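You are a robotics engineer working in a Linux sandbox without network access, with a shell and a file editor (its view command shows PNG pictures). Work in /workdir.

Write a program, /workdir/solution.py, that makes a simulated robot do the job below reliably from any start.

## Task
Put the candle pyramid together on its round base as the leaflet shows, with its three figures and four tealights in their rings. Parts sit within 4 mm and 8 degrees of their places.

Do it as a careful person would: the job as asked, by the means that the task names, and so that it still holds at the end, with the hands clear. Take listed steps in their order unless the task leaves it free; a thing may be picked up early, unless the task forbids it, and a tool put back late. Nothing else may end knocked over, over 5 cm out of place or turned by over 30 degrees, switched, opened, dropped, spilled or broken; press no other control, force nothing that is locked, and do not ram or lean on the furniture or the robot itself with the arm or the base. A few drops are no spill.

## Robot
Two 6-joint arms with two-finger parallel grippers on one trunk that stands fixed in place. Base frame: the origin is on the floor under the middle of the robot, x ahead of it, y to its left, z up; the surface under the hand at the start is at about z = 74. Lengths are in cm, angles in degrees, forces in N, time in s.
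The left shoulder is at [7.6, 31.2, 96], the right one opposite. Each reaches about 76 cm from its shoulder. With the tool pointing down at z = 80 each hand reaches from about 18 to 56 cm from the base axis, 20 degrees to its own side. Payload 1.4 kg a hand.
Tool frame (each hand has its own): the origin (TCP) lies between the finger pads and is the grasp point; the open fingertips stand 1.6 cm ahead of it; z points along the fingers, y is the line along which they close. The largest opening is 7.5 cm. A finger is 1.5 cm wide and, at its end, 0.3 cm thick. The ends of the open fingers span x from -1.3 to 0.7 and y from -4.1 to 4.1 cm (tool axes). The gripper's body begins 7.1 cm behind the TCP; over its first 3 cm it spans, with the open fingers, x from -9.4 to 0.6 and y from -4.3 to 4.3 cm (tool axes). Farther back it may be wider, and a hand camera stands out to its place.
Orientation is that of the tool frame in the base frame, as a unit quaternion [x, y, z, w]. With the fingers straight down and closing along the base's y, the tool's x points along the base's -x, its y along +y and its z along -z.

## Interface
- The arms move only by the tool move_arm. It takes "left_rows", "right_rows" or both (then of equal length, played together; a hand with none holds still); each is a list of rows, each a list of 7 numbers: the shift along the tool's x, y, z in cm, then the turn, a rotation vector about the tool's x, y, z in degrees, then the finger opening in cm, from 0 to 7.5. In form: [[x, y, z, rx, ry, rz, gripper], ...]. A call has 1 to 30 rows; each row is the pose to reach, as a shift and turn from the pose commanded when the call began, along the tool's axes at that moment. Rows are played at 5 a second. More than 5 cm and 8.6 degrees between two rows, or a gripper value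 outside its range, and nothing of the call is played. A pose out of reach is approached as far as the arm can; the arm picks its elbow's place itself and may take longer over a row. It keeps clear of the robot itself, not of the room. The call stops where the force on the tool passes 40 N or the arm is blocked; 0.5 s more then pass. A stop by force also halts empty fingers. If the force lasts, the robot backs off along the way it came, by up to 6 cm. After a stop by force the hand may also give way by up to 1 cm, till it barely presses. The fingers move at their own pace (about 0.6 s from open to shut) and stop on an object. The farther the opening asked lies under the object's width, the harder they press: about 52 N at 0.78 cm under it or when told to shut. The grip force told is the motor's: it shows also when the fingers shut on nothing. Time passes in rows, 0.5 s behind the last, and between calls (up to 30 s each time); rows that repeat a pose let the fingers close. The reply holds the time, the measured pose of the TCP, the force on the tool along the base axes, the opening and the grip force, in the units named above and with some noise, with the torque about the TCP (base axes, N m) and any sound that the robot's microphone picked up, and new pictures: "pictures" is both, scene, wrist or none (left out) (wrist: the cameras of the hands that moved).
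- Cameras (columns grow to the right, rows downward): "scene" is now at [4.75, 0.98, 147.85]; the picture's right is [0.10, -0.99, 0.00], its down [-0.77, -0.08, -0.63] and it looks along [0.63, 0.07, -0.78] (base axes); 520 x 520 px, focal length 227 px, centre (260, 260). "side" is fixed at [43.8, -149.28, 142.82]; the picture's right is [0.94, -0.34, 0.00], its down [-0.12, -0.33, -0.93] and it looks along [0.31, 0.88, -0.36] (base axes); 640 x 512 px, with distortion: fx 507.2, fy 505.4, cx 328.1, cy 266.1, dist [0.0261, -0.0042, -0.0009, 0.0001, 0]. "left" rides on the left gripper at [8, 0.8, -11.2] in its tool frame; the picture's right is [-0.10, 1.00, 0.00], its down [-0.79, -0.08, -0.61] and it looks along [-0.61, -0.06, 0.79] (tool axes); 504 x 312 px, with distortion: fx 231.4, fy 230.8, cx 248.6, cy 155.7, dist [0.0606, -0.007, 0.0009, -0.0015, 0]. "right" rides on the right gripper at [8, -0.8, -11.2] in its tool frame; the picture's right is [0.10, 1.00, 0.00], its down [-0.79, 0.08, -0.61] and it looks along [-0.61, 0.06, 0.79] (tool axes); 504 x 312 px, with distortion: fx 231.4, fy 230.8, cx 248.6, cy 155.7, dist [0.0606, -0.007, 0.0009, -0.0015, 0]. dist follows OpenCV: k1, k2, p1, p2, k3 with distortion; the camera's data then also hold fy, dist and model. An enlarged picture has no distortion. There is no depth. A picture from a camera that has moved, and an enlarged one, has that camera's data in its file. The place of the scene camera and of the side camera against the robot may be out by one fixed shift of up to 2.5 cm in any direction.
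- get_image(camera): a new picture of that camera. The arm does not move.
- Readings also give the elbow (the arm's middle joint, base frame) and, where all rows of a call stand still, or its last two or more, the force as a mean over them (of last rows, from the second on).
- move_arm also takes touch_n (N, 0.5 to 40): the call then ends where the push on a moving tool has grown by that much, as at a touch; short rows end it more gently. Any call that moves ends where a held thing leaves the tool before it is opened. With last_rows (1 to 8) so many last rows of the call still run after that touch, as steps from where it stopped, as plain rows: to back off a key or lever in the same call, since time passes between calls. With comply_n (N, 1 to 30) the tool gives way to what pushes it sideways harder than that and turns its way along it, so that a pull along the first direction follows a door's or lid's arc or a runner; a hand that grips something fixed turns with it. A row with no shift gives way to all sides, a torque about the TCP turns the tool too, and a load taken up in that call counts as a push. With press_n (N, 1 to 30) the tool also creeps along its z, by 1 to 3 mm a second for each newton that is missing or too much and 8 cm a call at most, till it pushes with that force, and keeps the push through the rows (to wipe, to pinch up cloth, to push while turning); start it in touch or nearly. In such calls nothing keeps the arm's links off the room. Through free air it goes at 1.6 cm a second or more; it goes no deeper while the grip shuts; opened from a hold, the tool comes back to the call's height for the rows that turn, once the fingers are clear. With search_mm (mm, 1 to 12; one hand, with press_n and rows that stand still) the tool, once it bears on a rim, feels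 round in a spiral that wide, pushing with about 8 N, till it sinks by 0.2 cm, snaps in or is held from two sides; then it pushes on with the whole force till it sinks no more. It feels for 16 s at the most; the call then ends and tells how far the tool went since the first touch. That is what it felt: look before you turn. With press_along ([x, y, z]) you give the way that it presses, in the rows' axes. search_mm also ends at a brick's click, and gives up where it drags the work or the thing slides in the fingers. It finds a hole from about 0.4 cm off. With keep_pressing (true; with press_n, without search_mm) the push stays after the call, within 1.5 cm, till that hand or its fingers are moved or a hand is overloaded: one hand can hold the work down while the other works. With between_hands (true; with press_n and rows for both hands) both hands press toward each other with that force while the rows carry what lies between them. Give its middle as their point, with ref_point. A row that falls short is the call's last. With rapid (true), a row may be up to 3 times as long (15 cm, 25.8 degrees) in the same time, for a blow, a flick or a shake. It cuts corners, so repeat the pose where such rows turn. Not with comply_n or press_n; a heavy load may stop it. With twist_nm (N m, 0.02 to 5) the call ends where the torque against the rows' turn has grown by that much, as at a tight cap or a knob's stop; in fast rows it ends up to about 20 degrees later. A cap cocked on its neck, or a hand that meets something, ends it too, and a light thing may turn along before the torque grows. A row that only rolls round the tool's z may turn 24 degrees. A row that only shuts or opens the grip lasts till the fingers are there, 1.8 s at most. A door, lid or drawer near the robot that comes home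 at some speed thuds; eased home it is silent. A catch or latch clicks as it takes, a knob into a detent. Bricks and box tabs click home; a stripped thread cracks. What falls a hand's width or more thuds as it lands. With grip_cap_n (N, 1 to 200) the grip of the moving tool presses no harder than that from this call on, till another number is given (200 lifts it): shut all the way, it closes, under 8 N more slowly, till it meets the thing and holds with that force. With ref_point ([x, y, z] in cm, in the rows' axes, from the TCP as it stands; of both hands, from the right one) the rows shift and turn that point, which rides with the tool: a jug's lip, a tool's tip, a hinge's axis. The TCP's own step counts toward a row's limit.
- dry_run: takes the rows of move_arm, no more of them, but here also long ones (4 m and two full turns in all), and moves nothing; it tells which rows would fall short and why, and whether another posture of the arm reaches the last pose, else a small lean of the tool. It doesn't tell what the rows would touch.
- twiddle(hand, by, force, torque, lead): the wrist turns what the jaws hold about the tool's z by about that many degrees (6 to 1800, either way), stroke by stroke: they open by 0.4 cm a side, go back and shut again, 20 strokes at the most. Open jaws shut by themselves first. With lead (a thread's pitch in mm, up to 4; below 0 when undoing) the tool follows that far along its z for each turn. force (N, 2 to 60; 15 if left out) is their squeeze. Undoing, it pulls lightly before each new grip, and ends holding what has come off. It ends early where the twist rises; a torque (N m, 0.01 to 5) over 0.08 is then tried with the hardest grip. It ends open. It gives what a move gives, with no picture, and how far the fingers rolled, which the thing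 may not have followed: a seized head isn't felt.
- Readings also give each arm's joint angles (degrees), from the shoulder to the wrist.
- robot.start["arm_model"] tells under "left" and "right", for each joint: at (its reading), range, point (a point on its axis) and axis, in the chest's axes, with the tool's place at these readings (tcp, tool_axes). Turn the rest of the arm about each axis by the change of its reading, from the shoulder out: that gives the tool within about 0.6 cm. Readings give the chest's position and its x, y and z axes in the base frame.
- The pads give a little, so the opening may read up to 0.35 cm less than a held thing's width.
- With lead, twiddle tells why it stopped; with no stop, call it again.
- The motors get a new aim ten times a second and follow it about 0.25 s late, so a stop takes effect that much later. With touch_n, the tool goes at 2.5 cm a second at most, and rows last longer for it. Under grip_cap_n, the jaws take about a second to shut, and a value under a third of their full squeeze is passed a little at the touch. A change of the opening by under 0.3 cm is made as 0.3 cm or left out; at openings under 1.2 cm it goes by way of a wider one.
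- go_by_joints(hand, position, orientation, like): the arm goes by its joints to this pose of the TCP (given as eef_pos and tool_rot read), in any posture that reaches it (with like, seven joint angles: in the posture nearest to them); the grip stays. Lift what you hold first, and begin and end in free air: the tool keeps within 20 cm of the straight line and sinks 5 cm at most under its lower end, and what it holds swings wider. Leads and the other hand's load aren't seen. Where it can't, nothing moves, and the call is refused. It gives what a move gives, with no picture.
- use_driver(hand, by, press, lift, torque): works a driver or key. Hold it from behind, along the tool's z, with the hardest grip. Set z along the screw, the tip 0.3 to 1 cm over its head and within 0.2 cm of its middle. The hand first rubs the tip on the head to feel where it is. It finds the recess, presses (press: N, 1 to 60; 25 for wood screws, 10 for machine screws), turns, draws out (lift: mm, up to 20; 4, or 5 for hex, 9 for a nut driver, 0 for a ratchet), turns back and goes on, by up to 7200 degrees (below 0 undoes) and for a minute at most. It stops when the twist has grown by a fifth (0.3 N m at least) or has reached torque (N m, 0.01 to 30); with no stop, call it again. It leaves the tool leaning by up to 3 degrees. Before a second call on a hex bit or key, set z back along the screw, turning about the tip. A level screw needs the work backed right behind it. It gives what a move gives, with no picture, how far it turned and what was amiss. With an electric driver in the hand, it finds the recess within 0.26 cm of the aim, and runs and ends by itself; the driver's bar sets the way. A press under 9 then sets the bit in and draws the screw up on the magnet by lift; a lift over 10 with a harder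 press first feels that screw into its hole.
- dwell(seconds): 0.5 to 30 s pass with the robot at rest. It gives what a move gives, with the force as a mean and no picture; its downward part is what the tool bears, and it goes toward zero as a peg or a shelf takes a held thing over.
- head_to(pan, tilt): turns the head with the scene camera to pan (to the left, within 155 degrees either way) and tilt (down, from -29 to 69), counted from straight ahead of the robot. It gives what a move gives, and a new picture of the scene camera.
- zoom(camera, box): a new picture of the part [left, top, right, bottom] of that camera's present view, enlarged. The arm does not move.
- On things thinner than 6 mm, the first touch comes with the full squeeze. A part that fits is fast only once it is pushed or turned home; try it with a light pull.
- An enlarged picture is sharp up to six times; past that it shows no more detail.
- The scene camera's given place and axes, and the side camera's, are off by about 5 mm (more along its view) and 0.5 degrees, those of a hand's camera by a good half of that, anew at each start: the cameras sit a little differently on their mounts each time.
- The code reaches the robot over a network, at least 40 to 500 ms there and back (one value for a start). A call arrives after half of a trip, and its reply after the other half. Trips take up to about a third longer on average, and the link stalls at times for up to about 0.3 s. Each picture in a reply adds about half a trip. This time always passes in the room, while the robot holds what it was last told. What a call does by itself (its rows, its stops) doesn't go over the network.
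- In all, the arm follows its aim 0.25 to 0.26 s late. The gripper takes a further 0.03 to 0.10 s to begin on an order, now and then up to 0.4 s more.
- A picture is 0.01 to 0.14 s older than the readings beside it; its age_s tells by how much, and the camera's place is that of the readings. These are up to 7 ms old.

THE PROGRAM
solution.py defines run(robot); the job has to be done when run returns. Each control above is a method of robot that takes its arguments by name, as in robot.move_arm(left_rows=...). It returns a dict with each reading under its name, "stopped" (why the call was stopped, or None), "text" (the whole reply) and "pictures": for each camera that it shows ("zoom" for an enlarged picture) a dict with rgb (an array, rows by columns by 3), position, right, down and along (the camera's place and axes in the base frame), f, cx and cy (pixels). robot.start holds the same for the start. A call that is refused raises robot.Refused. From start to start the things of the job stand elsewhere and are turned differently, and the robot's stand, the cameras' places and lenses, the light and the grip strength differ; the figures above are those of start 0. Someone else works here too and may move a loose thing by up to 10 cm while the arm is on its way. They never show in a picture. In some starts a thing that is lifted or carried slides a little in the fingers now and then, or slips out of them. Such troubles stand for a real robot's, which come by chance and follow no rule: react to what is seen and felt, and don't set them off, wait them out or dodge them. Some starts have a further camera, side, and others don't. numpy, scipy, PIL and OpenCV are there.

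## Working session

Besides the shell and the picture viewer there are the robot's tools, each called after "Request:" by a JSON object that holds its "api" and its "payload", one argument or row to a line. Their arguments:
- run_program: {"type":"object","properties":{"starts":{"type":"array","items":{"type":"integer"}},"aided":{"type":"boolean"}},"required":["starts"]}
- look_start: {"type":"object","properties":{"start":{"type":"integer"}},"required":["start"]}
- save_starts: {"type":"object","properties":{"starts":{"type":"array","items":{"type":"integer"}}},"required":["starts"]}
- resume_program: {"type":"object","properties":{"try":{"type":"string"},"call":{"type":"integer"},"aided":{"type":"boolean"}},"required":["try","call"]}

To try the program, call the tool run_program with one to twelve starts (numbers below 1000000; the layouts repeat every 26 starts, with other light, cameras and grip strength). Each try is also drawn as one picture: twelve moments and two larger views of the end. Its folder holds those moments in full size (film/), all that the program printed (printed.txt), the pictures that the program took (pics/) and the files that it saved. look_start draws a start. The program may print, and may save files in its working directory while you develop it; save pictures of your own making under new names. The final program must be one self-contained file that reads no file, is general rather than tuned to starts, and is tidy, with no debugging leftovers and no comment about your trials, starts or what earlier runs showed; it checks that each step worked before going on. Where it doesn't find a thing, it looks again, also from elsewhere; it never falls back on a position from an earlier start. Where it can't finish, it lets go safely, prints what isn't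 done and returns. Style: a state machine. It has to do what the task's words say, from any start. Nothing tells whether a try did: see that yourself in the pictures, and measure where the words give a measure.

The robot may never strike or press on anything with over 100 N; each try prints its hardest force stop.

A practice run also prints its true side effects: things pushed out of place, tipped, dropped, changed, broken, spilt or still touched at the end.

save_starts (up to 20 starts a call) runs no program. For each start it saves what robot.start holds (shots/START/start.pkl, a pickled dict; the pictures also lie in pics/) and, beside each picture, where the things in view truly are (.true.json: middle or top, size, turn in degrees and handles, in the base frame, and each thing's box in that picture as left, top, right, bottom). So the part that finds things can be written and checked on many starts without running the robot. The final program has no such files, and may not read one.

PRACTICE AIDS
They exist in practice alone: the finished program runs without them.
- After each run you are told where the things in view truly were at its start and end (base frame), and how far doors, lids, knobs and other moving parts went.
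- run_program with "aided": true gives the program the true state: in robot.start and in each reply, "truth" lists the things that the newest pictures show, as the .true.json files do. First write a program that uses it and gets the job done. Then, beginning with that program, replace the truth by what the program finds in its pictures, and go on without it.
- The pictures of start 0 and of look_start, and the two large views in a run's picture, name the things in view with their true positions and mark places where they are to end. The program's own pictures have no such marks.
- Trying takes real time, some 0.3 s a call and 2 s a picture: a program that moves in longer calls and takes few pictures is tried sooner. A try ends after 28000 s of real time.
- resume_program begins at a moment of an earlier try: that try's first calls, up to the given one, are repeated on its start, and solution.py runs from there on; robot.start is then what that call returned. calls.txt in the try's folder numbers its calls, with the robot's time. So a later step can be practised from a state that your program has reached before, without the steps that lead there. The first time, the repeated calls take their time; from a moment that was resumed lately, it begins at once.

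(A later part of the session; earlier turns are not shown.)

```bash
cd /workdir && wc -l src/*.py && cat src/a_geom.py src/b_vision.py src/c_shape.py
```

```text
  139 src/a_geom.py
   84 src/b_vision.py
  132 src/c_shape.py
  133 src/d_fit.py
  193 src/e_kinds.py
  210 src/f_world.py
   44 src/g_kin.py
  103 src/h_arm.py
  145 src/i_plan.py
 1183 total
"""Puts the candle pyramid together with two arms.

Every part is known by its shape. The head camera finds the parts, and the hand cameras measure them
again close up, since the arms are soft and do not stand where their readings say. A state machine
takes the steps in the leaflet's order and checks each one. Lengths are in cm.
"""
import cv2
import numpy as np
from scipy.linalg import block_diag
from scipy.spatial import ConvexHull
from scipy.spatial.distance import cdist
from scipy.spatial.transform import Rotation

UP = np.array([0.0, 0.0, 1.0])
TABLE = 74.0


# ---------------------------------------------------------------- geometry

def norm(v):
    return float(np.linalg.norm(v))


def unit(v):
    return np.asarray(v, float) / (np.linalg.norm(v, axis=-1, keepdims=True) + 1e-12)


def rot(vector):
    return cv2.Rodrigues(np.array(vector, float))[0]


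def rotvec(matrix):
    return Rotation.from_matrix(matrix).as_rotvec()


def spin(degrees):
    return rot(UP * np.radians(degrees))


def pitch(degrees):
    return rot([0, np.radians(degrees), 0])


def pose(place=(0, 0, 0), turn=None):
    frame = np.eye(4)
    frame[:3, 3] = place
    if turn is not None:
        frame[:3, :3] = turn
    return frame


def inv(frame):
    return pose(-frame[:3, :3].T @ frame[:3, 3], frame[:3, :3].T)


def apply(frame, points):
    """Points in a frame, or in each of a stack of frames."""
    points = np.asarray(points, float)
    place = frame[..., :3, 3] if points.ndim == 1 else frame[..., None, :3, 3]
    return points @ np.swapaxes(frame[..., :3, :3], -1, -2) + place


def moved(frame, six):
    """The frame shifted, and turned about its origin, along the world's axes."""
    return pose(frame[:3, 3] + six[:3], rot(six[3:]) @ frame[:3, :3])


def offset(a, b):
    """The six numbers that move frame a to frame b."""
    return np.r_[b[:3, 3] - a[:3, 3], rotvec(b[:3, :3] @ a[:3, :3].T)]


def shifted(frame, by):
    frame = frame.copy()
    frame[..., :3, 3] += by
    return frame


def between(a, b, stride, turn=7.0):
    """Frames on the straight way from a to b, at most stride cm and turn degrees apart."""
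    six = offset(a, b)
    count = int(max(norm(six[:3]) / stride, np.degrees(norm(six[3:])) / turn)) + 1
    return [moved(a, six * (k + 1) / count) for k in range(count)]


def swing(a, b):
    """The shortest rotation that takes direction a to direction b."""
    a, b = unit(a), unit(b)
    return rot(unit(np.cross(a, b)) * np.arctan2(norm(np.cross(a, b)), a @ b))


def angle(a, b=UP):
    return float(np.degrees(np.arccos(np.clip(unit(a) @ unit(b), -1, 1))))


def heading(v):
    return float(np.degrees(np.arctan2(v[1], v[0])))


def wrap(degrees, period=360.0):
    return (degrees + period / 2) % period - period / 2


def tool_turn(azimuth, lean):
    """Fingers leaning forward from straight down, closing along a level line."""
    return spin(azimuth) @ pitch(-lean) @ np.diag([-1.0, 1.0, -1.0])


def spread(shifts, turns, axes=np.eye(3), lever=(0, 0, 0)):
    """A pose's covariance, from deviations (cm, degrees) along axes about a pivot that lies lever behind it."""
    root = block_diag(axes * shifts, axes * np.radians(turns))
    root[:3] += np.cross(root[3:].T, lever).T
    return root @ root.T


class Body:
    """A pose that is known only roughly, and that may ride on another body."""

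    def __init__(self, local, parent=None):
        self.local, self.parent = local, parent

    @property
    def frame(self):
        return self.local if self.parent is None else self.parent.frame @ self.local

    @frame.setter
    def frame(self, frame):
        self.local = frame if self.parent is None else inv(self.parent.frame) @ frame

    @property
    def place(self):
        return self.frame[:3, 3]

    def ride(self, parent):
        frame, self.parent = self.frame, parent
        self.frame = frame

    def follows(self, body):
        return self is body or (self.parent is not None and self.parent.follows(body))


# ---------------------------------------------------------------- pictures

PLAIN, BRASS, RED, FELT, GREEN, WHITE, WOOD, DARK = range(8)
# For each material: which way the logarithms of red, green and blue change at an edge into it.
CUES = np.array([[0, 0, 0], [0.2, 1.0, -1.0], [1.0, -0.8, -0.2], [-0.9, 1.0, -0.1], [-0.9, 1.3, -0.4],
                 [0.1, 0.3, 0.6], [0, 0, 0], [-0.4, -0.3, -0.3]], np.float32)
# For each material: the usual range of log(red / green), and of log(green / blue).
TINTS = np.array([[-9, 9, -9, 9], [0, 0.45, 0.5, 9], [0.65, 9, -9, 0.5], [-9, -0.1, -9, 9], [-9, -0.25, 0.45, 9],
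                  [-0.15, 0.2, -0.15, 0.22], [0, 0.45, 0.2, 0.9], [-0.3, 0.3, -0.3, 0.35]], np.float32)
DIRECTIONS = 12


def likeness(logs, tint):
    """How well colours agree with a material's tint, from 0 to 1."""
    warm, yellow = logs[..., 0] - logs[..., 1], logs[..., 1] - logs[..., 2]
    miss = (np.maximum(np.maximum(tint[..., 0] - warm, warm - tint[..., 1]), 0)
            + np.maximum(np.maximum(tint[..., 2] - yellow, yellow - tint[..., 3]), 0))
    return np.maximum(1 - 4 * miss, 0.1)


def camera_pose(picture):
    axes = np.array([picture["right"], picture["down"], picture["along"]], float).T
    return pose(picture["position"], Rotation.from_matrix(axes).as_matrix())


class View:
    """A picture, its lens and the camera that took it."""

    def __init__(self, picture, camera):
        self.camera, self.read = camera, camera_pose(picture)
        self.rgb = cv2.GaussianBlur(np.asarray(picture["rgb"], np.float32), (0, 0), 0.7)
        self.focal = np.array([picture["f"], picture.get("fy", picture["f"])], float)
        self.centre = np.array([picture["cx"], picture["cy"]], float) - 0.5
        self.dist = np.array(picture.get("dist", np.zeros(5)), float)
        self.size = np.array(self.rgb.shape[1::-1])
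        self.maps = {}

    def project(self, points):
        points = apply(inv(self.camera.frame), points)
        depth = np.maximum(points[..., 2], 0.5)
        x, y = points[..., 0] / depth, points[..., 1] / depth
        k1, k2, p1, p2, k3 = self.dist
        r2 = np.minimum(x * x + y * y, 3.0)
        radial = 1 + r2 * (k1 + r2 * (k2 + r2 * k3))
        return np.stack([x * radial + 2 * p1 * x * y + p2 * (r2 + 2 * x * x),
                         y * radial + 2 * p2 * x * y + p1 * (r2 + 2 * y * y)], -1) * self.focal + self.centre

    def inside(self, pixels, margin=2):
        return np.all((pixels >= margin) & (pixels < self.size - 1 - margin), -1)

    def shows(self, points):
        frame = self.camera.frame
        return self.inside(self.project(points)) & ((points - frame[:3, 3]) @ frame[:3, 2] > 3)

    def colours(self, pixels):
        return cv2.remap(self.rgb, pixels.astype(np.float32), None, cv2.INTER_LINEAR, borderMode=cv2.BORDER_REPLICATE)

    def evidence(self, cue, step):
        """For each direction, a map of how much an edge of the material shows within step pixels."""
        if (cue, step) not in self.maps:
            if step:
                size = 2 * (step // 2) + 1
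                maps = [cv2.blur(cv2.dilate(m, np.ones((size, size))), (size, size)) for m in self.evidence(cue, 0)]
            else:
                maps = self.edge_maps(cue)
            self.maps[cue, step] = np.stack(maps)
        return self.maps[cue, step]

    def edge_maps(self, cue):
        logs = cv2.GaussianBlur(np.log(self.rgb + 12), (0, 0), 0.6)
        signed = CUES[cue].any()
        grey = logs @ (CUES[cue] if signed else np.float32([0.7, 0.4, 0.3]))
        size, way = cv2.cartToPolar(cv2.Sobel(grey, -1, 1, 0) / -2, cv2.Sobel(grey, -1, 0, 1) / -2)
        tinted = cv2.dilate(likeness(logs, TINTS[cue]), np.ones((5, 5)))
        strength = (255 * tinted * size ** 2 / (size ** 2 + 0.2 ** 2)).astype(np.uint8)
        way = (way * (255 / 2 / np.pi) + 0.5).astype(np.uint8)
        maps = []
        for k in range(DIRECTIONS):
            agree = np.cos(2 * np.pi * (np.arange(256) / 255 - k / DIRECTIONS))
            agree = (255 * (np.maximum(agree, 0) if signed else agree) ** 6).astype(np.uint8)
            maps.append(cv2.multiply(strength, cv2.LUT(way, agree), scale=1 / 255))
        return maps


# ---------------------------------------------------------------- shapes

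class Shape:
    """A rigid thing made of turned and flat-faced pieces."""

    def __init__(self, grain=0.12):
        self.grain = grain
        self.cones = np.zeros((0, 7))
        self.hulls = []
        self.creases = np.zeros((0, 14))
        self.skin = np.zeros((0, 3))

    def _crease(self, points, tangent, normal_a, normal_b, cue_a, cue_b):
        columns = [np.broadcast_to(c, points.shape) for c in (points, tangent, normal_a, normal_b)]
        self.creases = np.vstack([self.creases, np.hstack(columns + [np.tile([cue_a, cue_b], (len(points), 1))])])

    def _cover(self, points):
        self.skin = np.vstack([self.skin, points])
        self.middle = (self.skin.min(0) + self.skin.max(0)) / 2
        self.radius = np.linalg.norm(self.skin - self.middle, axis=1).max()
        return self

    def turned(self, profile, cue=PLAIN, at=(0.0, 0.0), grain=None, sharp=0.93):
        """Adds a turned piece; the profile runs outward at the foot, up, and inward at the top."""
        cues = [p[2] if len(p) > 2 else cue for p in profile]
        profile = np.array([p[:2] for p in profile], float)
        steps = unit(np.diff(profile, axis=0))
        self.cones = np.vstack([self.cones, [[*at, *profile[i], *profile[i + 1], cues[i]] for i in range(len(steps))]])
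        for i in range(0 if np.allclose(profile[0], profile[-1]) else 1, len(steps)):
            (radius, height), before, after = profile[i], steps[i - 1], steps[i]
            cue_before = cues[(i - 1) % len(steps)]
            turn = np.linspace(0, 2 * np.pi, 8 * int(1.5 + 0.785 * radius / (grain or self.grain)), endpoint=False)
            out = np.stack([np.cos(turn), np.sin(turn), 0 * turn], 1)
            if radius > 0.05 and (before @ after < sharp or cue_before != cues[i]):
                self._crease(out * radius + [*at, height], np.cross(UP, out), out * before[1] - UP * before[0],
                             out * after[1] - UP * after[0], cue_before, cues[i])
            self._cover(out[::4] * radius + [*at, height])
        return self

    def line(self, start, end, normal_a, normal_b, cue_a, cue_b, grain=None):
        """Adds a straight edge with face a on its right, as seen from outside."""
        start, end = np.array(start, float), np.array(end, float)
        count = int(1.3 + norm(end - start) / (grain or 2 * self.grain))
        share = (np.arange(count)[:, None] + 0.5) / count
        self._crease(start + share * (end - start), unit(end - start), normal_a, normal_b, cue_a, cue_b)
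        return self

    def hull(self, corners, cue=PLAIN, grain=None, drawn=lambda start, end: True):
        """Adds the convex piece that the corners span."""
        hull = ConvexHull(corners)
        self.hulls.append(np.unique(hull.equations.round(5), axis=0))
        for face, (vertices, others) in enumerate(zip(hull.simplices, hull.neighbors)):
            for k, other in enumerate(others):
                a, b = hull.equations[[face, other], :3]
                start, end = hull.points[np.delete(vertices, k)]
                if other > face and a @ b < 0.99:
                    if (end - start) @ np.cross(b, a) < 0:
                        start, end = end, start
                    self._cover(np.linspace(start, end, int(2 + norm(end - start))))
                    if drawn(start, end):
                        self.line(start, end, a, b, cue, cue, grain)
        return self

    def edges(self, eye):
        """Rows of point, tangent, way into the material, cue and weight, for the edges that face an eye."""
        c = self.creases
        sight = unit(eye - c[:, :3])
        a, b = np.sum(c[:, 6:9] * sight, 1) > 0, np.sum(c[:, 9:12] * sight, 1) > 0
        inner = a & b & (c[:, 12] == c[:, 13])
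        use_a = a & (~b | CUES[c[:, 12].astype(int)].any(1))
        inward = np.where(use_a[:, None], np.cross(c[:, 3:6], c[:, 6:9]), np.cross(c[:, 9:12], c[:, 3:6]))
        cue = np.where(inner, PLAIN, np.where(use_a, c[:, 12], c[:, 13]))
        rows = [np.column_stack([c[:, :6], inward, cue, np.where(inner, 0.4, 1)])[a | b]]
        for x, y, r0, z0, r1, z1, cue in self.cones[self.cones[:, 5] - self.cones[:, 3] > 0.04]:
            away = eye[:2] - (x, y)
            cosine = (r0 + (r1 - r0) * (eye[2] - z0) / (z1 - z0)) / (norm(away) + 1e-9)
            count = int(1.3 + (z1 - z0) / self.grain)
            for side in (-1, 1) if abs(cosine) < 0.98 else ():
                turn = np.arctan2(away[1], away[0]) + side * np.arccos(cosine)
                out = np.array([np.cos(turn), np.sin(turn), 0])
                low, high = out * r0 + (x, y, z0), out * r1 + (x, y, z1)
                row = np.tile([*low, *(high - low) / np.hypot(r1 - r0, z1 - z0), *-out, cue, 1], (count, 1))
                row[:, :3] += (np.arange(count)[:, None] + 0.5) / count * (high - low)
                rows.append(row)
        return np.vstack(rows)

    def hides(self, eye, points):
        """Which points the shape hides from an eye, all in the shape's frame."""
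        ray = points - eye
        length = np.linalg.norm(ray, axis=1)
        along = np.clip(ray @ (self.middle - eye) / length ** 2, 0, 1)
        near = np.linalg.norm(eye + ray * along[:, None] - self.middle, axis=1) < self.radius + 0.1
        if not near.any():
            return near
        ray, limit = ray[near], (1 - 0.07 / length[near])[:, None]
        with np.errstate(all="ignore"):
            x, y, r0, z0, r1, z1, _ = self.cones.T
            ex, ey, (dx, dy, dz) = eye[0] - x, eye[1] - y, ray.T[:, :, None]
            flat = np.abs(z1 - z0) < 1e-6
            t = (z0 - eye[2]) / dz
            radius = np.hypot(ex + t * dx, ey + t * dy)
            hidden = np.any(flat & (t > 0) & (t < limit) & ((radius - r0) * (radius - r1) < 0), 1)
            slope = (r1 - r0) / (z1 - z0)
            start = r0 + slope * (eye[2] - z0)
            a = dx * dx + dy * dy - (slope * dz) ** 2
            b = ex * dx + ey * dy - start * slope * dz
            root = np.sqrt(b * b - a * (ex * ex + ey * ey - start * start))
            for t in ((-b - root) / a, (-b + root) / a):
                z = eye[2] + t * dz
                hidden |= np.any(~flat & (t > 0) & (t < limit) & ((z - z0) * (z - z1) < 0), 1)
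            for planes in self.hulls:
                closing = ray @ planes[:, :3].T
                t = -(planes[:, :3] @ eye + planes[:, 3]) / closing
                enter, leave = np.where(closing < 0, t, 0).max(1), np.where(closing >= 0, t, 9).min(1)
                hidden |= (enter + 1e-3 < leave) & (enter < limit[:, 0])
        near[near] = hidden
        return near

    def distance(self, points):
        """About how far points lie outside the shape, with its holes taken as filled."""
        x, y, r0, z0, r1, z1, _ = self.cones[self.cones[:, 5] > self.cones[:, 3]].T.astype(points.dtype)
        height = points[:, 2:]
        out = np.hypot(points[:, :1] - x, points[:, 1:2] - y) - r0 - (r1 - r0) * np.clip((height - z0) / (z1 - z0), 0, 1)
        over = np.maximum(z0 - height, height - z1)
        gaps = np.hypot(np.maximum(out, 0), np.maximum(over, 0)) + np.minimum(np.maximum(out, over), 0)
        return np.min([gaps.min(1, initial=99)] + [(points @ p[:, :3].T + p[:, 3]).max(1) for p in self.hulls], 0)


def block(low, high):
    return np.array([[x, y, z] for x in (low[0], high[0]) for y in (low[1], high[1]) for z in (low[2], high[2])], float)
```

```bash
cd /workdir && cat src/d_fit.py src/e_kinds.py
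```

```text
# ---------------------------------------------------------------- fitting shapes to pictures

class Sight:
    """The edges of one thing that one picture should show."""

    def __init__(self, view, thing, others=(), most=700):
        self.view, self.thing, self.others, self.most = view, thing, others, most
        self.sample()

    def sample(self):
        frame, eye = self.thing.frame, self.view.camera.place
        edges = self.thing.shape.edges(apply(inv(frame), eye))
        self.whole = edges[:, 10].sum()
        edges = edges[self.view.shows(apply(frame, edges[:, :3]))]
        self.every = 1 + len(edges) // self.most
        edges = edges[::self.every]
        for thing in {self.thing, *self.others}:
            into = inv(thing.frame)
            edges = edges[~thing.shape.hides(apply(into, eye), apply(into @ frame, edges[:, :3]))]
        self.edges, self.cue = edges, edges[:, 9].astype(int)
        self.share = self.every * edges[:, 10].sum() / self.whole
        self.project()

    def project(self):
        frame = self.thing.frame
        self.points = apply(frame, self.edges[:, :3])
        self.pixels = self.view.project(self.points)
        self.slope = np.stack([self.view.project(self.points + 0.01 * e) - self.pixels for e in np.eye(3)], -1) / 0.01
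        along, inward = (np.einsum("npk,nk->np", self.slope, self.edges[:, k:k + 3] @ frame[:3, :3].T) for k in (3, 6))
        self.normal = unit(along[:, ::-1] * (1, -1))
        self.normal *= np.where(np.sum(self.normal * inward, 1) > 0, -1, 1)[:, None]
        apart = np.linalg.norm(along, axis=1) * self.thing.shape.grain * self.every
        self.weight = self.edges[:, 10] * np.clip(apart / 2, 0.05, 1)

    def flow(self, body):
        """How the pixels move when a body is moved."""
        sign = int(self.thing.follows(body)) - int(self.view.camera.follows(body))
        return sign * np.concatenate([self.slope, np.cross((self.points - body.place)[:, None], self.slope)], -1)

    def search(self, reach):
        """Place and strength of the colour edges that cross each point's normal within reach pixels."""
        steps = np.arange(-int(reach) - 3, int(reach) + 4, dtype=float)
        line = self.pixels[:, None] + steps[:, None] * self.normal[:, None]
        sideways = self.normal[:, None, ::-1] * (1, -1)
        colour = sum(self.view.colours(line + k * sideways) for k in (-1, 0, 1)) / 3
        slope = np.linalg.norm(colour[:, 2:] - colour[:, :-2], axis=2)
        before, here, after = slope[:, :-2], slope[:, 1:-1], slope[:, 2:]
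        peak = (here >= before) & (here > after)
        places = steps[2:-2] + np.where(peak, 0.5 * (before - after) / np.minimum(before + after - 2 * here, -1e-6), 0)
        logs = np.log(colour + 12)
        change = logs[:, :-4] - logs[:, 4:]
        size, told = np.linalg.norm(change, axis=2), np.einsum("nkc,nc->nk", change, CUES[self.cue])
        size = np.where(CUES[self.cue].any(1)[:, None], np.maximum(told, 0.3 * np.minimum(size, 0.5)), np.minimum(size, 0.6))
        tinted = likeness(logs[:, :-4], TINTS[self.cue][:, None])
        return places, peak * tinted * size ** 2 / (size ** 2 + 0.2 ** 2) * self.view.inside(line[:, 2:-2], 1)

    def support(self):
        """The share of the edges that the picture bears out."""
        if not len(self.edges):
            return 0.0
        self.project()
        places, strength = self.search(4)
        blur = max(1.0, 0.025 * np.median(np.linalg.norm(self.slope[:, 0], axis=1)))
        self.borne = np.minimum(np.max(strength * np.exp(-0.5 * (places / blur) ** 2), 1) / 0.4, 1)
        return float(self.weight @ self.borne / (self.weight.sum() + 3))

    def score(self, shifts, step):
        """The coarse evidence for each of many sets of pixel shifts (points by sets by 2)."""
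        spots = np.rint(self.pixels[:, None] + shifts).astype(np.int32)
        columns, rows = np.clip(spots[..., 0], 0, self.view.size[0] - 1), np.clip(spots[..., 1], 0, self.view.size[1] - 1)
        ways = np.rint(np.arctan2(self.normal[:, 1], self.normal[:, 0]) / 2 / np.pi * DIRECTIONS).astype(int) % DIRECTIONS
        seen = np.zeros(columns.shape, np.float32)
        for cue in np.unique(self.cue):
            these = self.cue == cue
            seen[these] = self.view.evidence(cue, step)[ways[these, None], rows[these], columns[these]]
        return self.weight @ np.where((columns == spots[..., 0]) & (rows == spots[..., 1]), seen / 255, 0.3)


def scan(sights, body, doubt, tries=2500):
    """Tries a body all over its doubt and leaves it where the pictures agree best."""
    sights = [s for s in sights if len(s.edges) and s.flow(body).any()]
    root = np.linalg.cholesky(doubt)
    while sights:
        for sight in sights:
            sight.project()
        flows = [s.flow(body) @ root for s in sights]
        mean = sum(np.einsum("n,npa,npb->ab", s.weight, f, f) for s, f in zip(sights, flows))
        values, axes = np.linalg.eigh(mean / sum(s.weight.sum() for s in sights))
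        reach = 2.8 * np.sqrt(np.maximum(values, 1e-9))
        if reach.max() < 4:
            break
        step = next((s for s in (2, 4, 6, 10, 16) if np.prod(2 * (reach // s) + 1) < 2 * tries), 26)
        grid = np.stack(np.meshgrid(*[np.arange(-(r // step), r // step + 1) * step / r for r in reach]), -1).reshape(-1, 6)
        grid = grid[np.linalg.norm(grid, axis=1) <= 1]
        score = sum(s.score(np.swapaxes(f @ (2.8 * axes @ grid.T), 1, 2), step) for s, f in zip(sights, flows))
        best = grid[np.argmax(score * (1 - 0.12 * np.sum(grid ** 2, 1)))]
        body.frame = moved(body.frame, 2.8 * root @ axes @ best)
        root = root @ axes * np.minimum(1.5 * step / reach, 1)
        if step <= 4:
            break


def fit(sights, doubts, blurs=(3.0, 1.8, 1.2, 0.8), scanned=True):
    """Moves the doubted bodies till the edges lie on the pictures; returns the doubts that are left."""
    bodies = list(doubts)
    before = [Body(body.local, body.parent) for body in bodies]
    for body in bodies if scanned else ():
        scan(sights, body, doubts[body])
    prior = block_diag(*[np.linalg.inv(doubts[body]) for body in bodies])
    information, total = prior, np.hstack([offset(was.frame, body.frame) for was, body in zip(before, bodies)])
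    for level, blur in enumerate(blurs):
        for sight in sights:
            sight.sample() if level == 1 else sight.project()
        seen = [s for s in sights if len(s.edges)]
        if not seen:
            break
        places, strength = map(np.vstack, zip(*[s.search(3 * blur + 1) for s in seen]))
        slope = np.vstack([np.hstack([np.einsum("np,npk->nk", s.normal, s.flow(b)) for b in bodies]) for s in seen])
        weight = np.hstack([s.weight for s in seen]) / (2 * blur) ** 2
        step = np.zeros(len(prior))
        for _ in range(8):
            gaps = places - (slope @ step)[:, None]
            odds = strength * np.exp(-0.5 * (gaps / blur) ** 2)
            trust = weight / (odds.sum(1) + 0.15)
            information = prior + slope.T @ (slope * (trust * odds.sum(1))[:, None])
            step += 1.4 * np.linalg.solve(information, slope.T @ (trust * np.sum(odds * gaps, 1)) - prior @ (total + step))
        for body, six in zip(bodies, step.reshape(-1, 6)):
            body.frame = moved(body.frame, six)
        total += step
    left = np.linalg.inv(information)
    return {body: left[6 * k:6 * k + 6, 6 * k:6 * k + 6] for k, body in enumerate(bodies)}


# ---------------------------------------------------------------- the kit

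BASE_TOP, SOCKET_TOP, FOOT = 1.8, 3.0, 1.1
RINGS = [(-5.8, 5.8), (5.8, 5.8), (5.8, -5.8), (-5.8, -5.8)]
SOCKETS = [(0, -7.6), (0, 7.6)]
HOLDERS = [(5.5, -8), (-0.5, -8), (-6.5, -8)]
PLATE_TOP = 0.69
NESTS = [(spin(turn) @ [3.5, 0, 0])[:2] for turn in (60, 180, 300)]


def base_shape():
    low, high = BASE_TOP, SOCKET_TOP
    shape = Shape().turned([(0, 0), (11, 0), (11, low - 0.45), (10.87, low - 0.13), (10.55, low), (0, low)], grain=0.5, sharp=0.1)
    for at in RINGS:
        shape.turned([(1.96, low), (2.275, low), (2.275, low + 0.6), (2.055, low + 0.6), (1.96, low + 0.5), (1.96, low)], BRASS, at)
    for at, radius, cue in [((0, 0), 1.295, BRASS)] + [(at, 1.195, RED) for at in SOCKETS]:
        shape.turned([(0, low), (radius, low), (radius, high), (0.54, high), (0.425, high - 0.12), (0.425, low + 0.1),
                      (0, low + 0.1)], cue, at)
    return shape


def board_shape(holders):
    shape = Shape(0.25).hull(block((-14.25, -10.5, 0), (14.25, 10.5, 1)), WOOD, 0.6, lambda a, b: a[2] + b[2] > 1.5)
    felt = [(13.65, 9.9, 1), (13.65, -9.9, 1), (-13.65, -9.9, 1), (-13.65, 9.9, 1)]
    for start, end in zip(felt, felt[1:] + felt[:1]):
        shape.line(start, end, UP, UP, FELT, WOOD, 0.35)
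    for at in HOLDERS if holders else ():
        shape.turned([(0, 1), (1.2, 1), (1.2, 2.2), (0.45, 2.2), (0.45, 1), (0, 1)], WOOD, at)
    for y in (-4.5, 4.5) if holders else ():
        shape.hull(block((10.0, y - 0.4, 1), (13.6, y + 0.4, 1.8)), WOOD, drawn=lambda a, b: a[0] + b[0] < 21)
    return shape


def tealight_shape():
    return Shape().turned([(0, 0), (1.9, 0), (1.9, 1.6), (1.84, 1.6, RED), (0, 1.6)])


def spindle_shape():
    return Shape().turned([(0, 0), (0.3, 0), (0.395, 0.1), (0.395, FOOT, BRASS), (1.2, FOOT, BRASS), (1.2, 1.65, BRASS),
                           (0.395, 1.65), (0.395, 13.01), (0.2, 13.3), (0, 13.3)])


def turntable_shape():
    low = PLATE_TOP
    shape = Shape().turned([(0.445, 0, WHITE), (5.2, 0, WHITE), (5.2, low, WHITE), (0.89, low), (0.89, 3.4), (0.445, 3.4),
                            (0.445, 0)], WOOD)
    for at in NESTS:
        shape.turned([(1.07, low), (1.36, low), (1.36, low + 0.47), (1.07, low + 0.47), (1.07, low)], WOOD, at)
    return shape


def fir_shape():
    return Shape().turned([(0, 0, WOOD), (1, 0, WOOD), (1, 1.53), (1.035, 1.53), (0.555, 2.73), (0.835, 2.73), (0.375, 3.85),
                           (0.595, 3.85), (0.02, 5.2), (0, 5.2)], GREEN)


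def snowman_shape():
    def ball(radius, height, turns):
        return [(radius * np.cos(a), height + radius * np.sin(a), WHITE) for a in np.radians(turns)]

    return Shape().turned([(0, 0, WOOD), (1, 0, WOOD), (1, 1.53, WOOD), *ball(0.99, 2.4, range(-55, 50, 20)),
                           (0.735, 3.13, RED), (0.735, 3.33, RED), *ball(0.72, 3.77, range(-30, 40, 20)), (0.52, 4.28),
                           (0.71, 4.28), (0.71, 4.4), (0.44, 4.4), (0.44, 5.2), (0, 5.2)], DARK)


def pillar_shape():
    return Shape().turned([(0, 0), (0.3, 0), (0.395, 0.1), (0.395, FOOT), (0.895, FOOT), (0.895, 1.7), (0.68, 2), (0.8, 2.55),
                           (0.8, 7.15), (0.68, 7.7), (0.895, 8), (0.895, 8.6), (0.395, 8.6), (0.395, 9.6), (0.29, 9.7),
                           (0, 9.7)], WOOD)


def beam_shape():
    shape = Shape().hull(block((-1.2, -9, 0), (1.2, 9, 0.9)), RED)
    for at in SOCKETS + [(0, 0)]:
        shape.turned([(0.49, 0.901), (0.48, 0.901), (0.48, -0.001), (0.49, -0.001)], PLAIN, at)
    return shape


def fan_shape():
    shape = Shape().turned([(0, 0), (1.29, 0), (1.29, 2.6), (0.885, 3), (0.885, 4.8), (0.5, 5.3), (0, 5.3)], RED)
    blade = [(x, side * y, z) for x, y in ((1.1, 0.28), (7.7, 1.555)) for side in (-1, 1) for z in (-0.1, 0.1)]
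    for turn in range(0, 360, 45):
        shape.hull(apply(pose((0, 0, 1.72), spin(turn) @ rot([np.radians(28), 0, 0])), blade), WOOD, 0.4)
    return shape


def grips(leans, width, tip, best=30):
    """Holds on a round part, as tool pose, width and cost; tip gives the fingertips' way ahead and height."""
    holds = []
    for lean in leans:
        turn = tool_turn(0, lean)
        ahead, height = tip(np.sin(np.radians(lean)), np.cos(np.radians(lean)))
        holds.append((pose(np.array([ahead, 0, height]) - 1.6 * turn[:, 2], turn), width, min(((lean - best) / 25) ** 2, 3)))
    return holds


def low_grips(leans, width, floor, best=30):
    """Holds whose fingertips end just above a height."""
    return grips(leans, width, lambda sin, cos: (0.2 + 0.3 * sin, floor + 0.6 * abs(sin)), best)


def shaft_grips(heights, width):
    """Holds on a shaft: deep ones where it stands, shallow ones for where it lies."""
    return [hold for height in heights for leans, depth in (((25, 35, 45, 55), 1.3), ((68, 85, 110), 0.25 * width))
            for hold in grips(leans, width, lambda sin, cos: (depth * sin, height - 1.3 * cos), 33)]


def beam_grips():
    """Holds across the beam from its left end, flat or, where the reach is short, rolled onto two edges."""
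    holds = []
    for along in (3.0, 6.2):
        for lean in (10, 22):
            for roll in (0, 12, 19, 24):
                turn = pitch(-roll) @ tool_turn(-90, lean)
                depth = 0.3 + 1.3 * np.sin(np.radians(roll))
                tool = pose(np.array([0, along, 0.45]) - (1.6 - depth) * turn[:, 2], turn)
                holds.append((tool, 2.4 * turn[0, 1] + 0.9 * turn[2, 1], (roll / 15) ** 2))
    return holds


class Kind:
    """A sort of part. fold is how often it repeats in a turn, 0 if it is round; lies is its tilt when it lies."""

    def __init__(self, name, shape, holds, fold=0, squeeze=35, lies=None):
        self.name, self.shape, self.holds, self.fold, self.squeeze, self.lies = name, shape, holds, fold, squeeze, lies
        self.azimuths = np.array([pose(turn=spin(turn)) for turn in np.arange(0, 360, 180 if fold == 2 else 7.5)])

    def turns(self, lying):
        """The ways in which such a part may rest on a flat top."""
        if lying:
            return [spin(turn) @ pitch(self.lies) for turn in range(0, 360, 20)] if self.lies else []
        return [spin(turn) for turn in np.arange(0, 360 / self.fold, 15)] if self.fold else [np.eye(3)]


TEALIGHT = Kind("tealight", tealight_shape(), low_grips((10, 20, 30, 38, 45), 3.8, 0.8, 25), squeeze=18, lies=90)
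SPINDLE = Kind("spindle", spindle_shape(), shaft_grips((8.5,), 0.8), lies=94)
TURNTABLE = Kind("turntable", turntable_shape(), low_grips((40, 45, 50), 1.78, 1.4, 42), fold=3)
FIR = Kind("fir", fir_shape(), low_grips((25, 32, 39, 45, 50, 56, 62, 85, 110), 2.0, 0.7, 40), lies=101)
SNOWMAN = Kind("snowman", snowman_shape(), FIR.holds, lies=96)
PILLAR = Kind("pillar", pillar_shape(), shaft_grips((5.2, 6.4), 1.6), lies=90)
BEAM = Kind("cross beam", beam_shape(), beam_grips(), fold=2)
FAN = Kind("fan wheel", fan_shape(), low_grips((20, 30, 38, 45, 52), 1.77, 3.1), fold=8)

STEADY = spread((0.15, 0.15, 0.01), (0.02, 0.02, 0.4))
STANDING = spread((0.3, 0.3, 0.02), (0.2, 0.2, 3))
SOCKETED = spread((0.05, 0.05, 0.02), (1, 1, 3))
LOOSE = spread((0.3, 0.3, 0.3), (6, 6, 6))


class Thing(Body):
    def __init__(self, shape, local=np.eye(4), parent=None):
        super().__init__(local, parent)
        self.shape, self.doubt = shape, STEADY

    @property
    def middle(self):
        return apply(self.frame, self.shape.middle)

    @property
    def axis(self):
        return self.frame[:3, 2]

    def distance(self, points, within=3.0):
        """How far points lie from the thing, up to a limit."""
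        gaps = np.full(points.shape[:-1], within, np.float32)
        near = np.sum((points - self.middle.astype(points.dtype)) ** 2, -1) < (self.shape.radius + within) ** 2
        near &= points[..., 2] < apply(self.frame, self.shape.skin)[:, 2].max() + within
        gaps[near] = np.minimum(self.shape.distance(apply(inv(self.frame), points[near]).astype(np.float32)), within)
        return gaps


class Part(Thing):
    def __init__(self, kind):
        super().__init__(kind.shape)
        self.kind, self.found, self.seat = kind, False, None

    def put(self, frame, parent, doubt, seat=None):
        self.parent, self.doubt, self.seat, self.found = parent, doubt, seat, True
        self.frame = frame


class Seat(Body):
    """A part's place in the pyramid; at each of its gates, by height, the part has to be lined up to go on."""

    def __init__(self, kind, carrier, place, gates, play=0.1):
        super().__init__(pose(place), carrier)
        self.kind, self.gates, self.play = kind, gates, play

    def miss(self, part):
        """How far a part is from sitting here, in cm and degrees."""
        return norm(part.place - self.place), angle(part.axis, self.frame[:3, 2])
```

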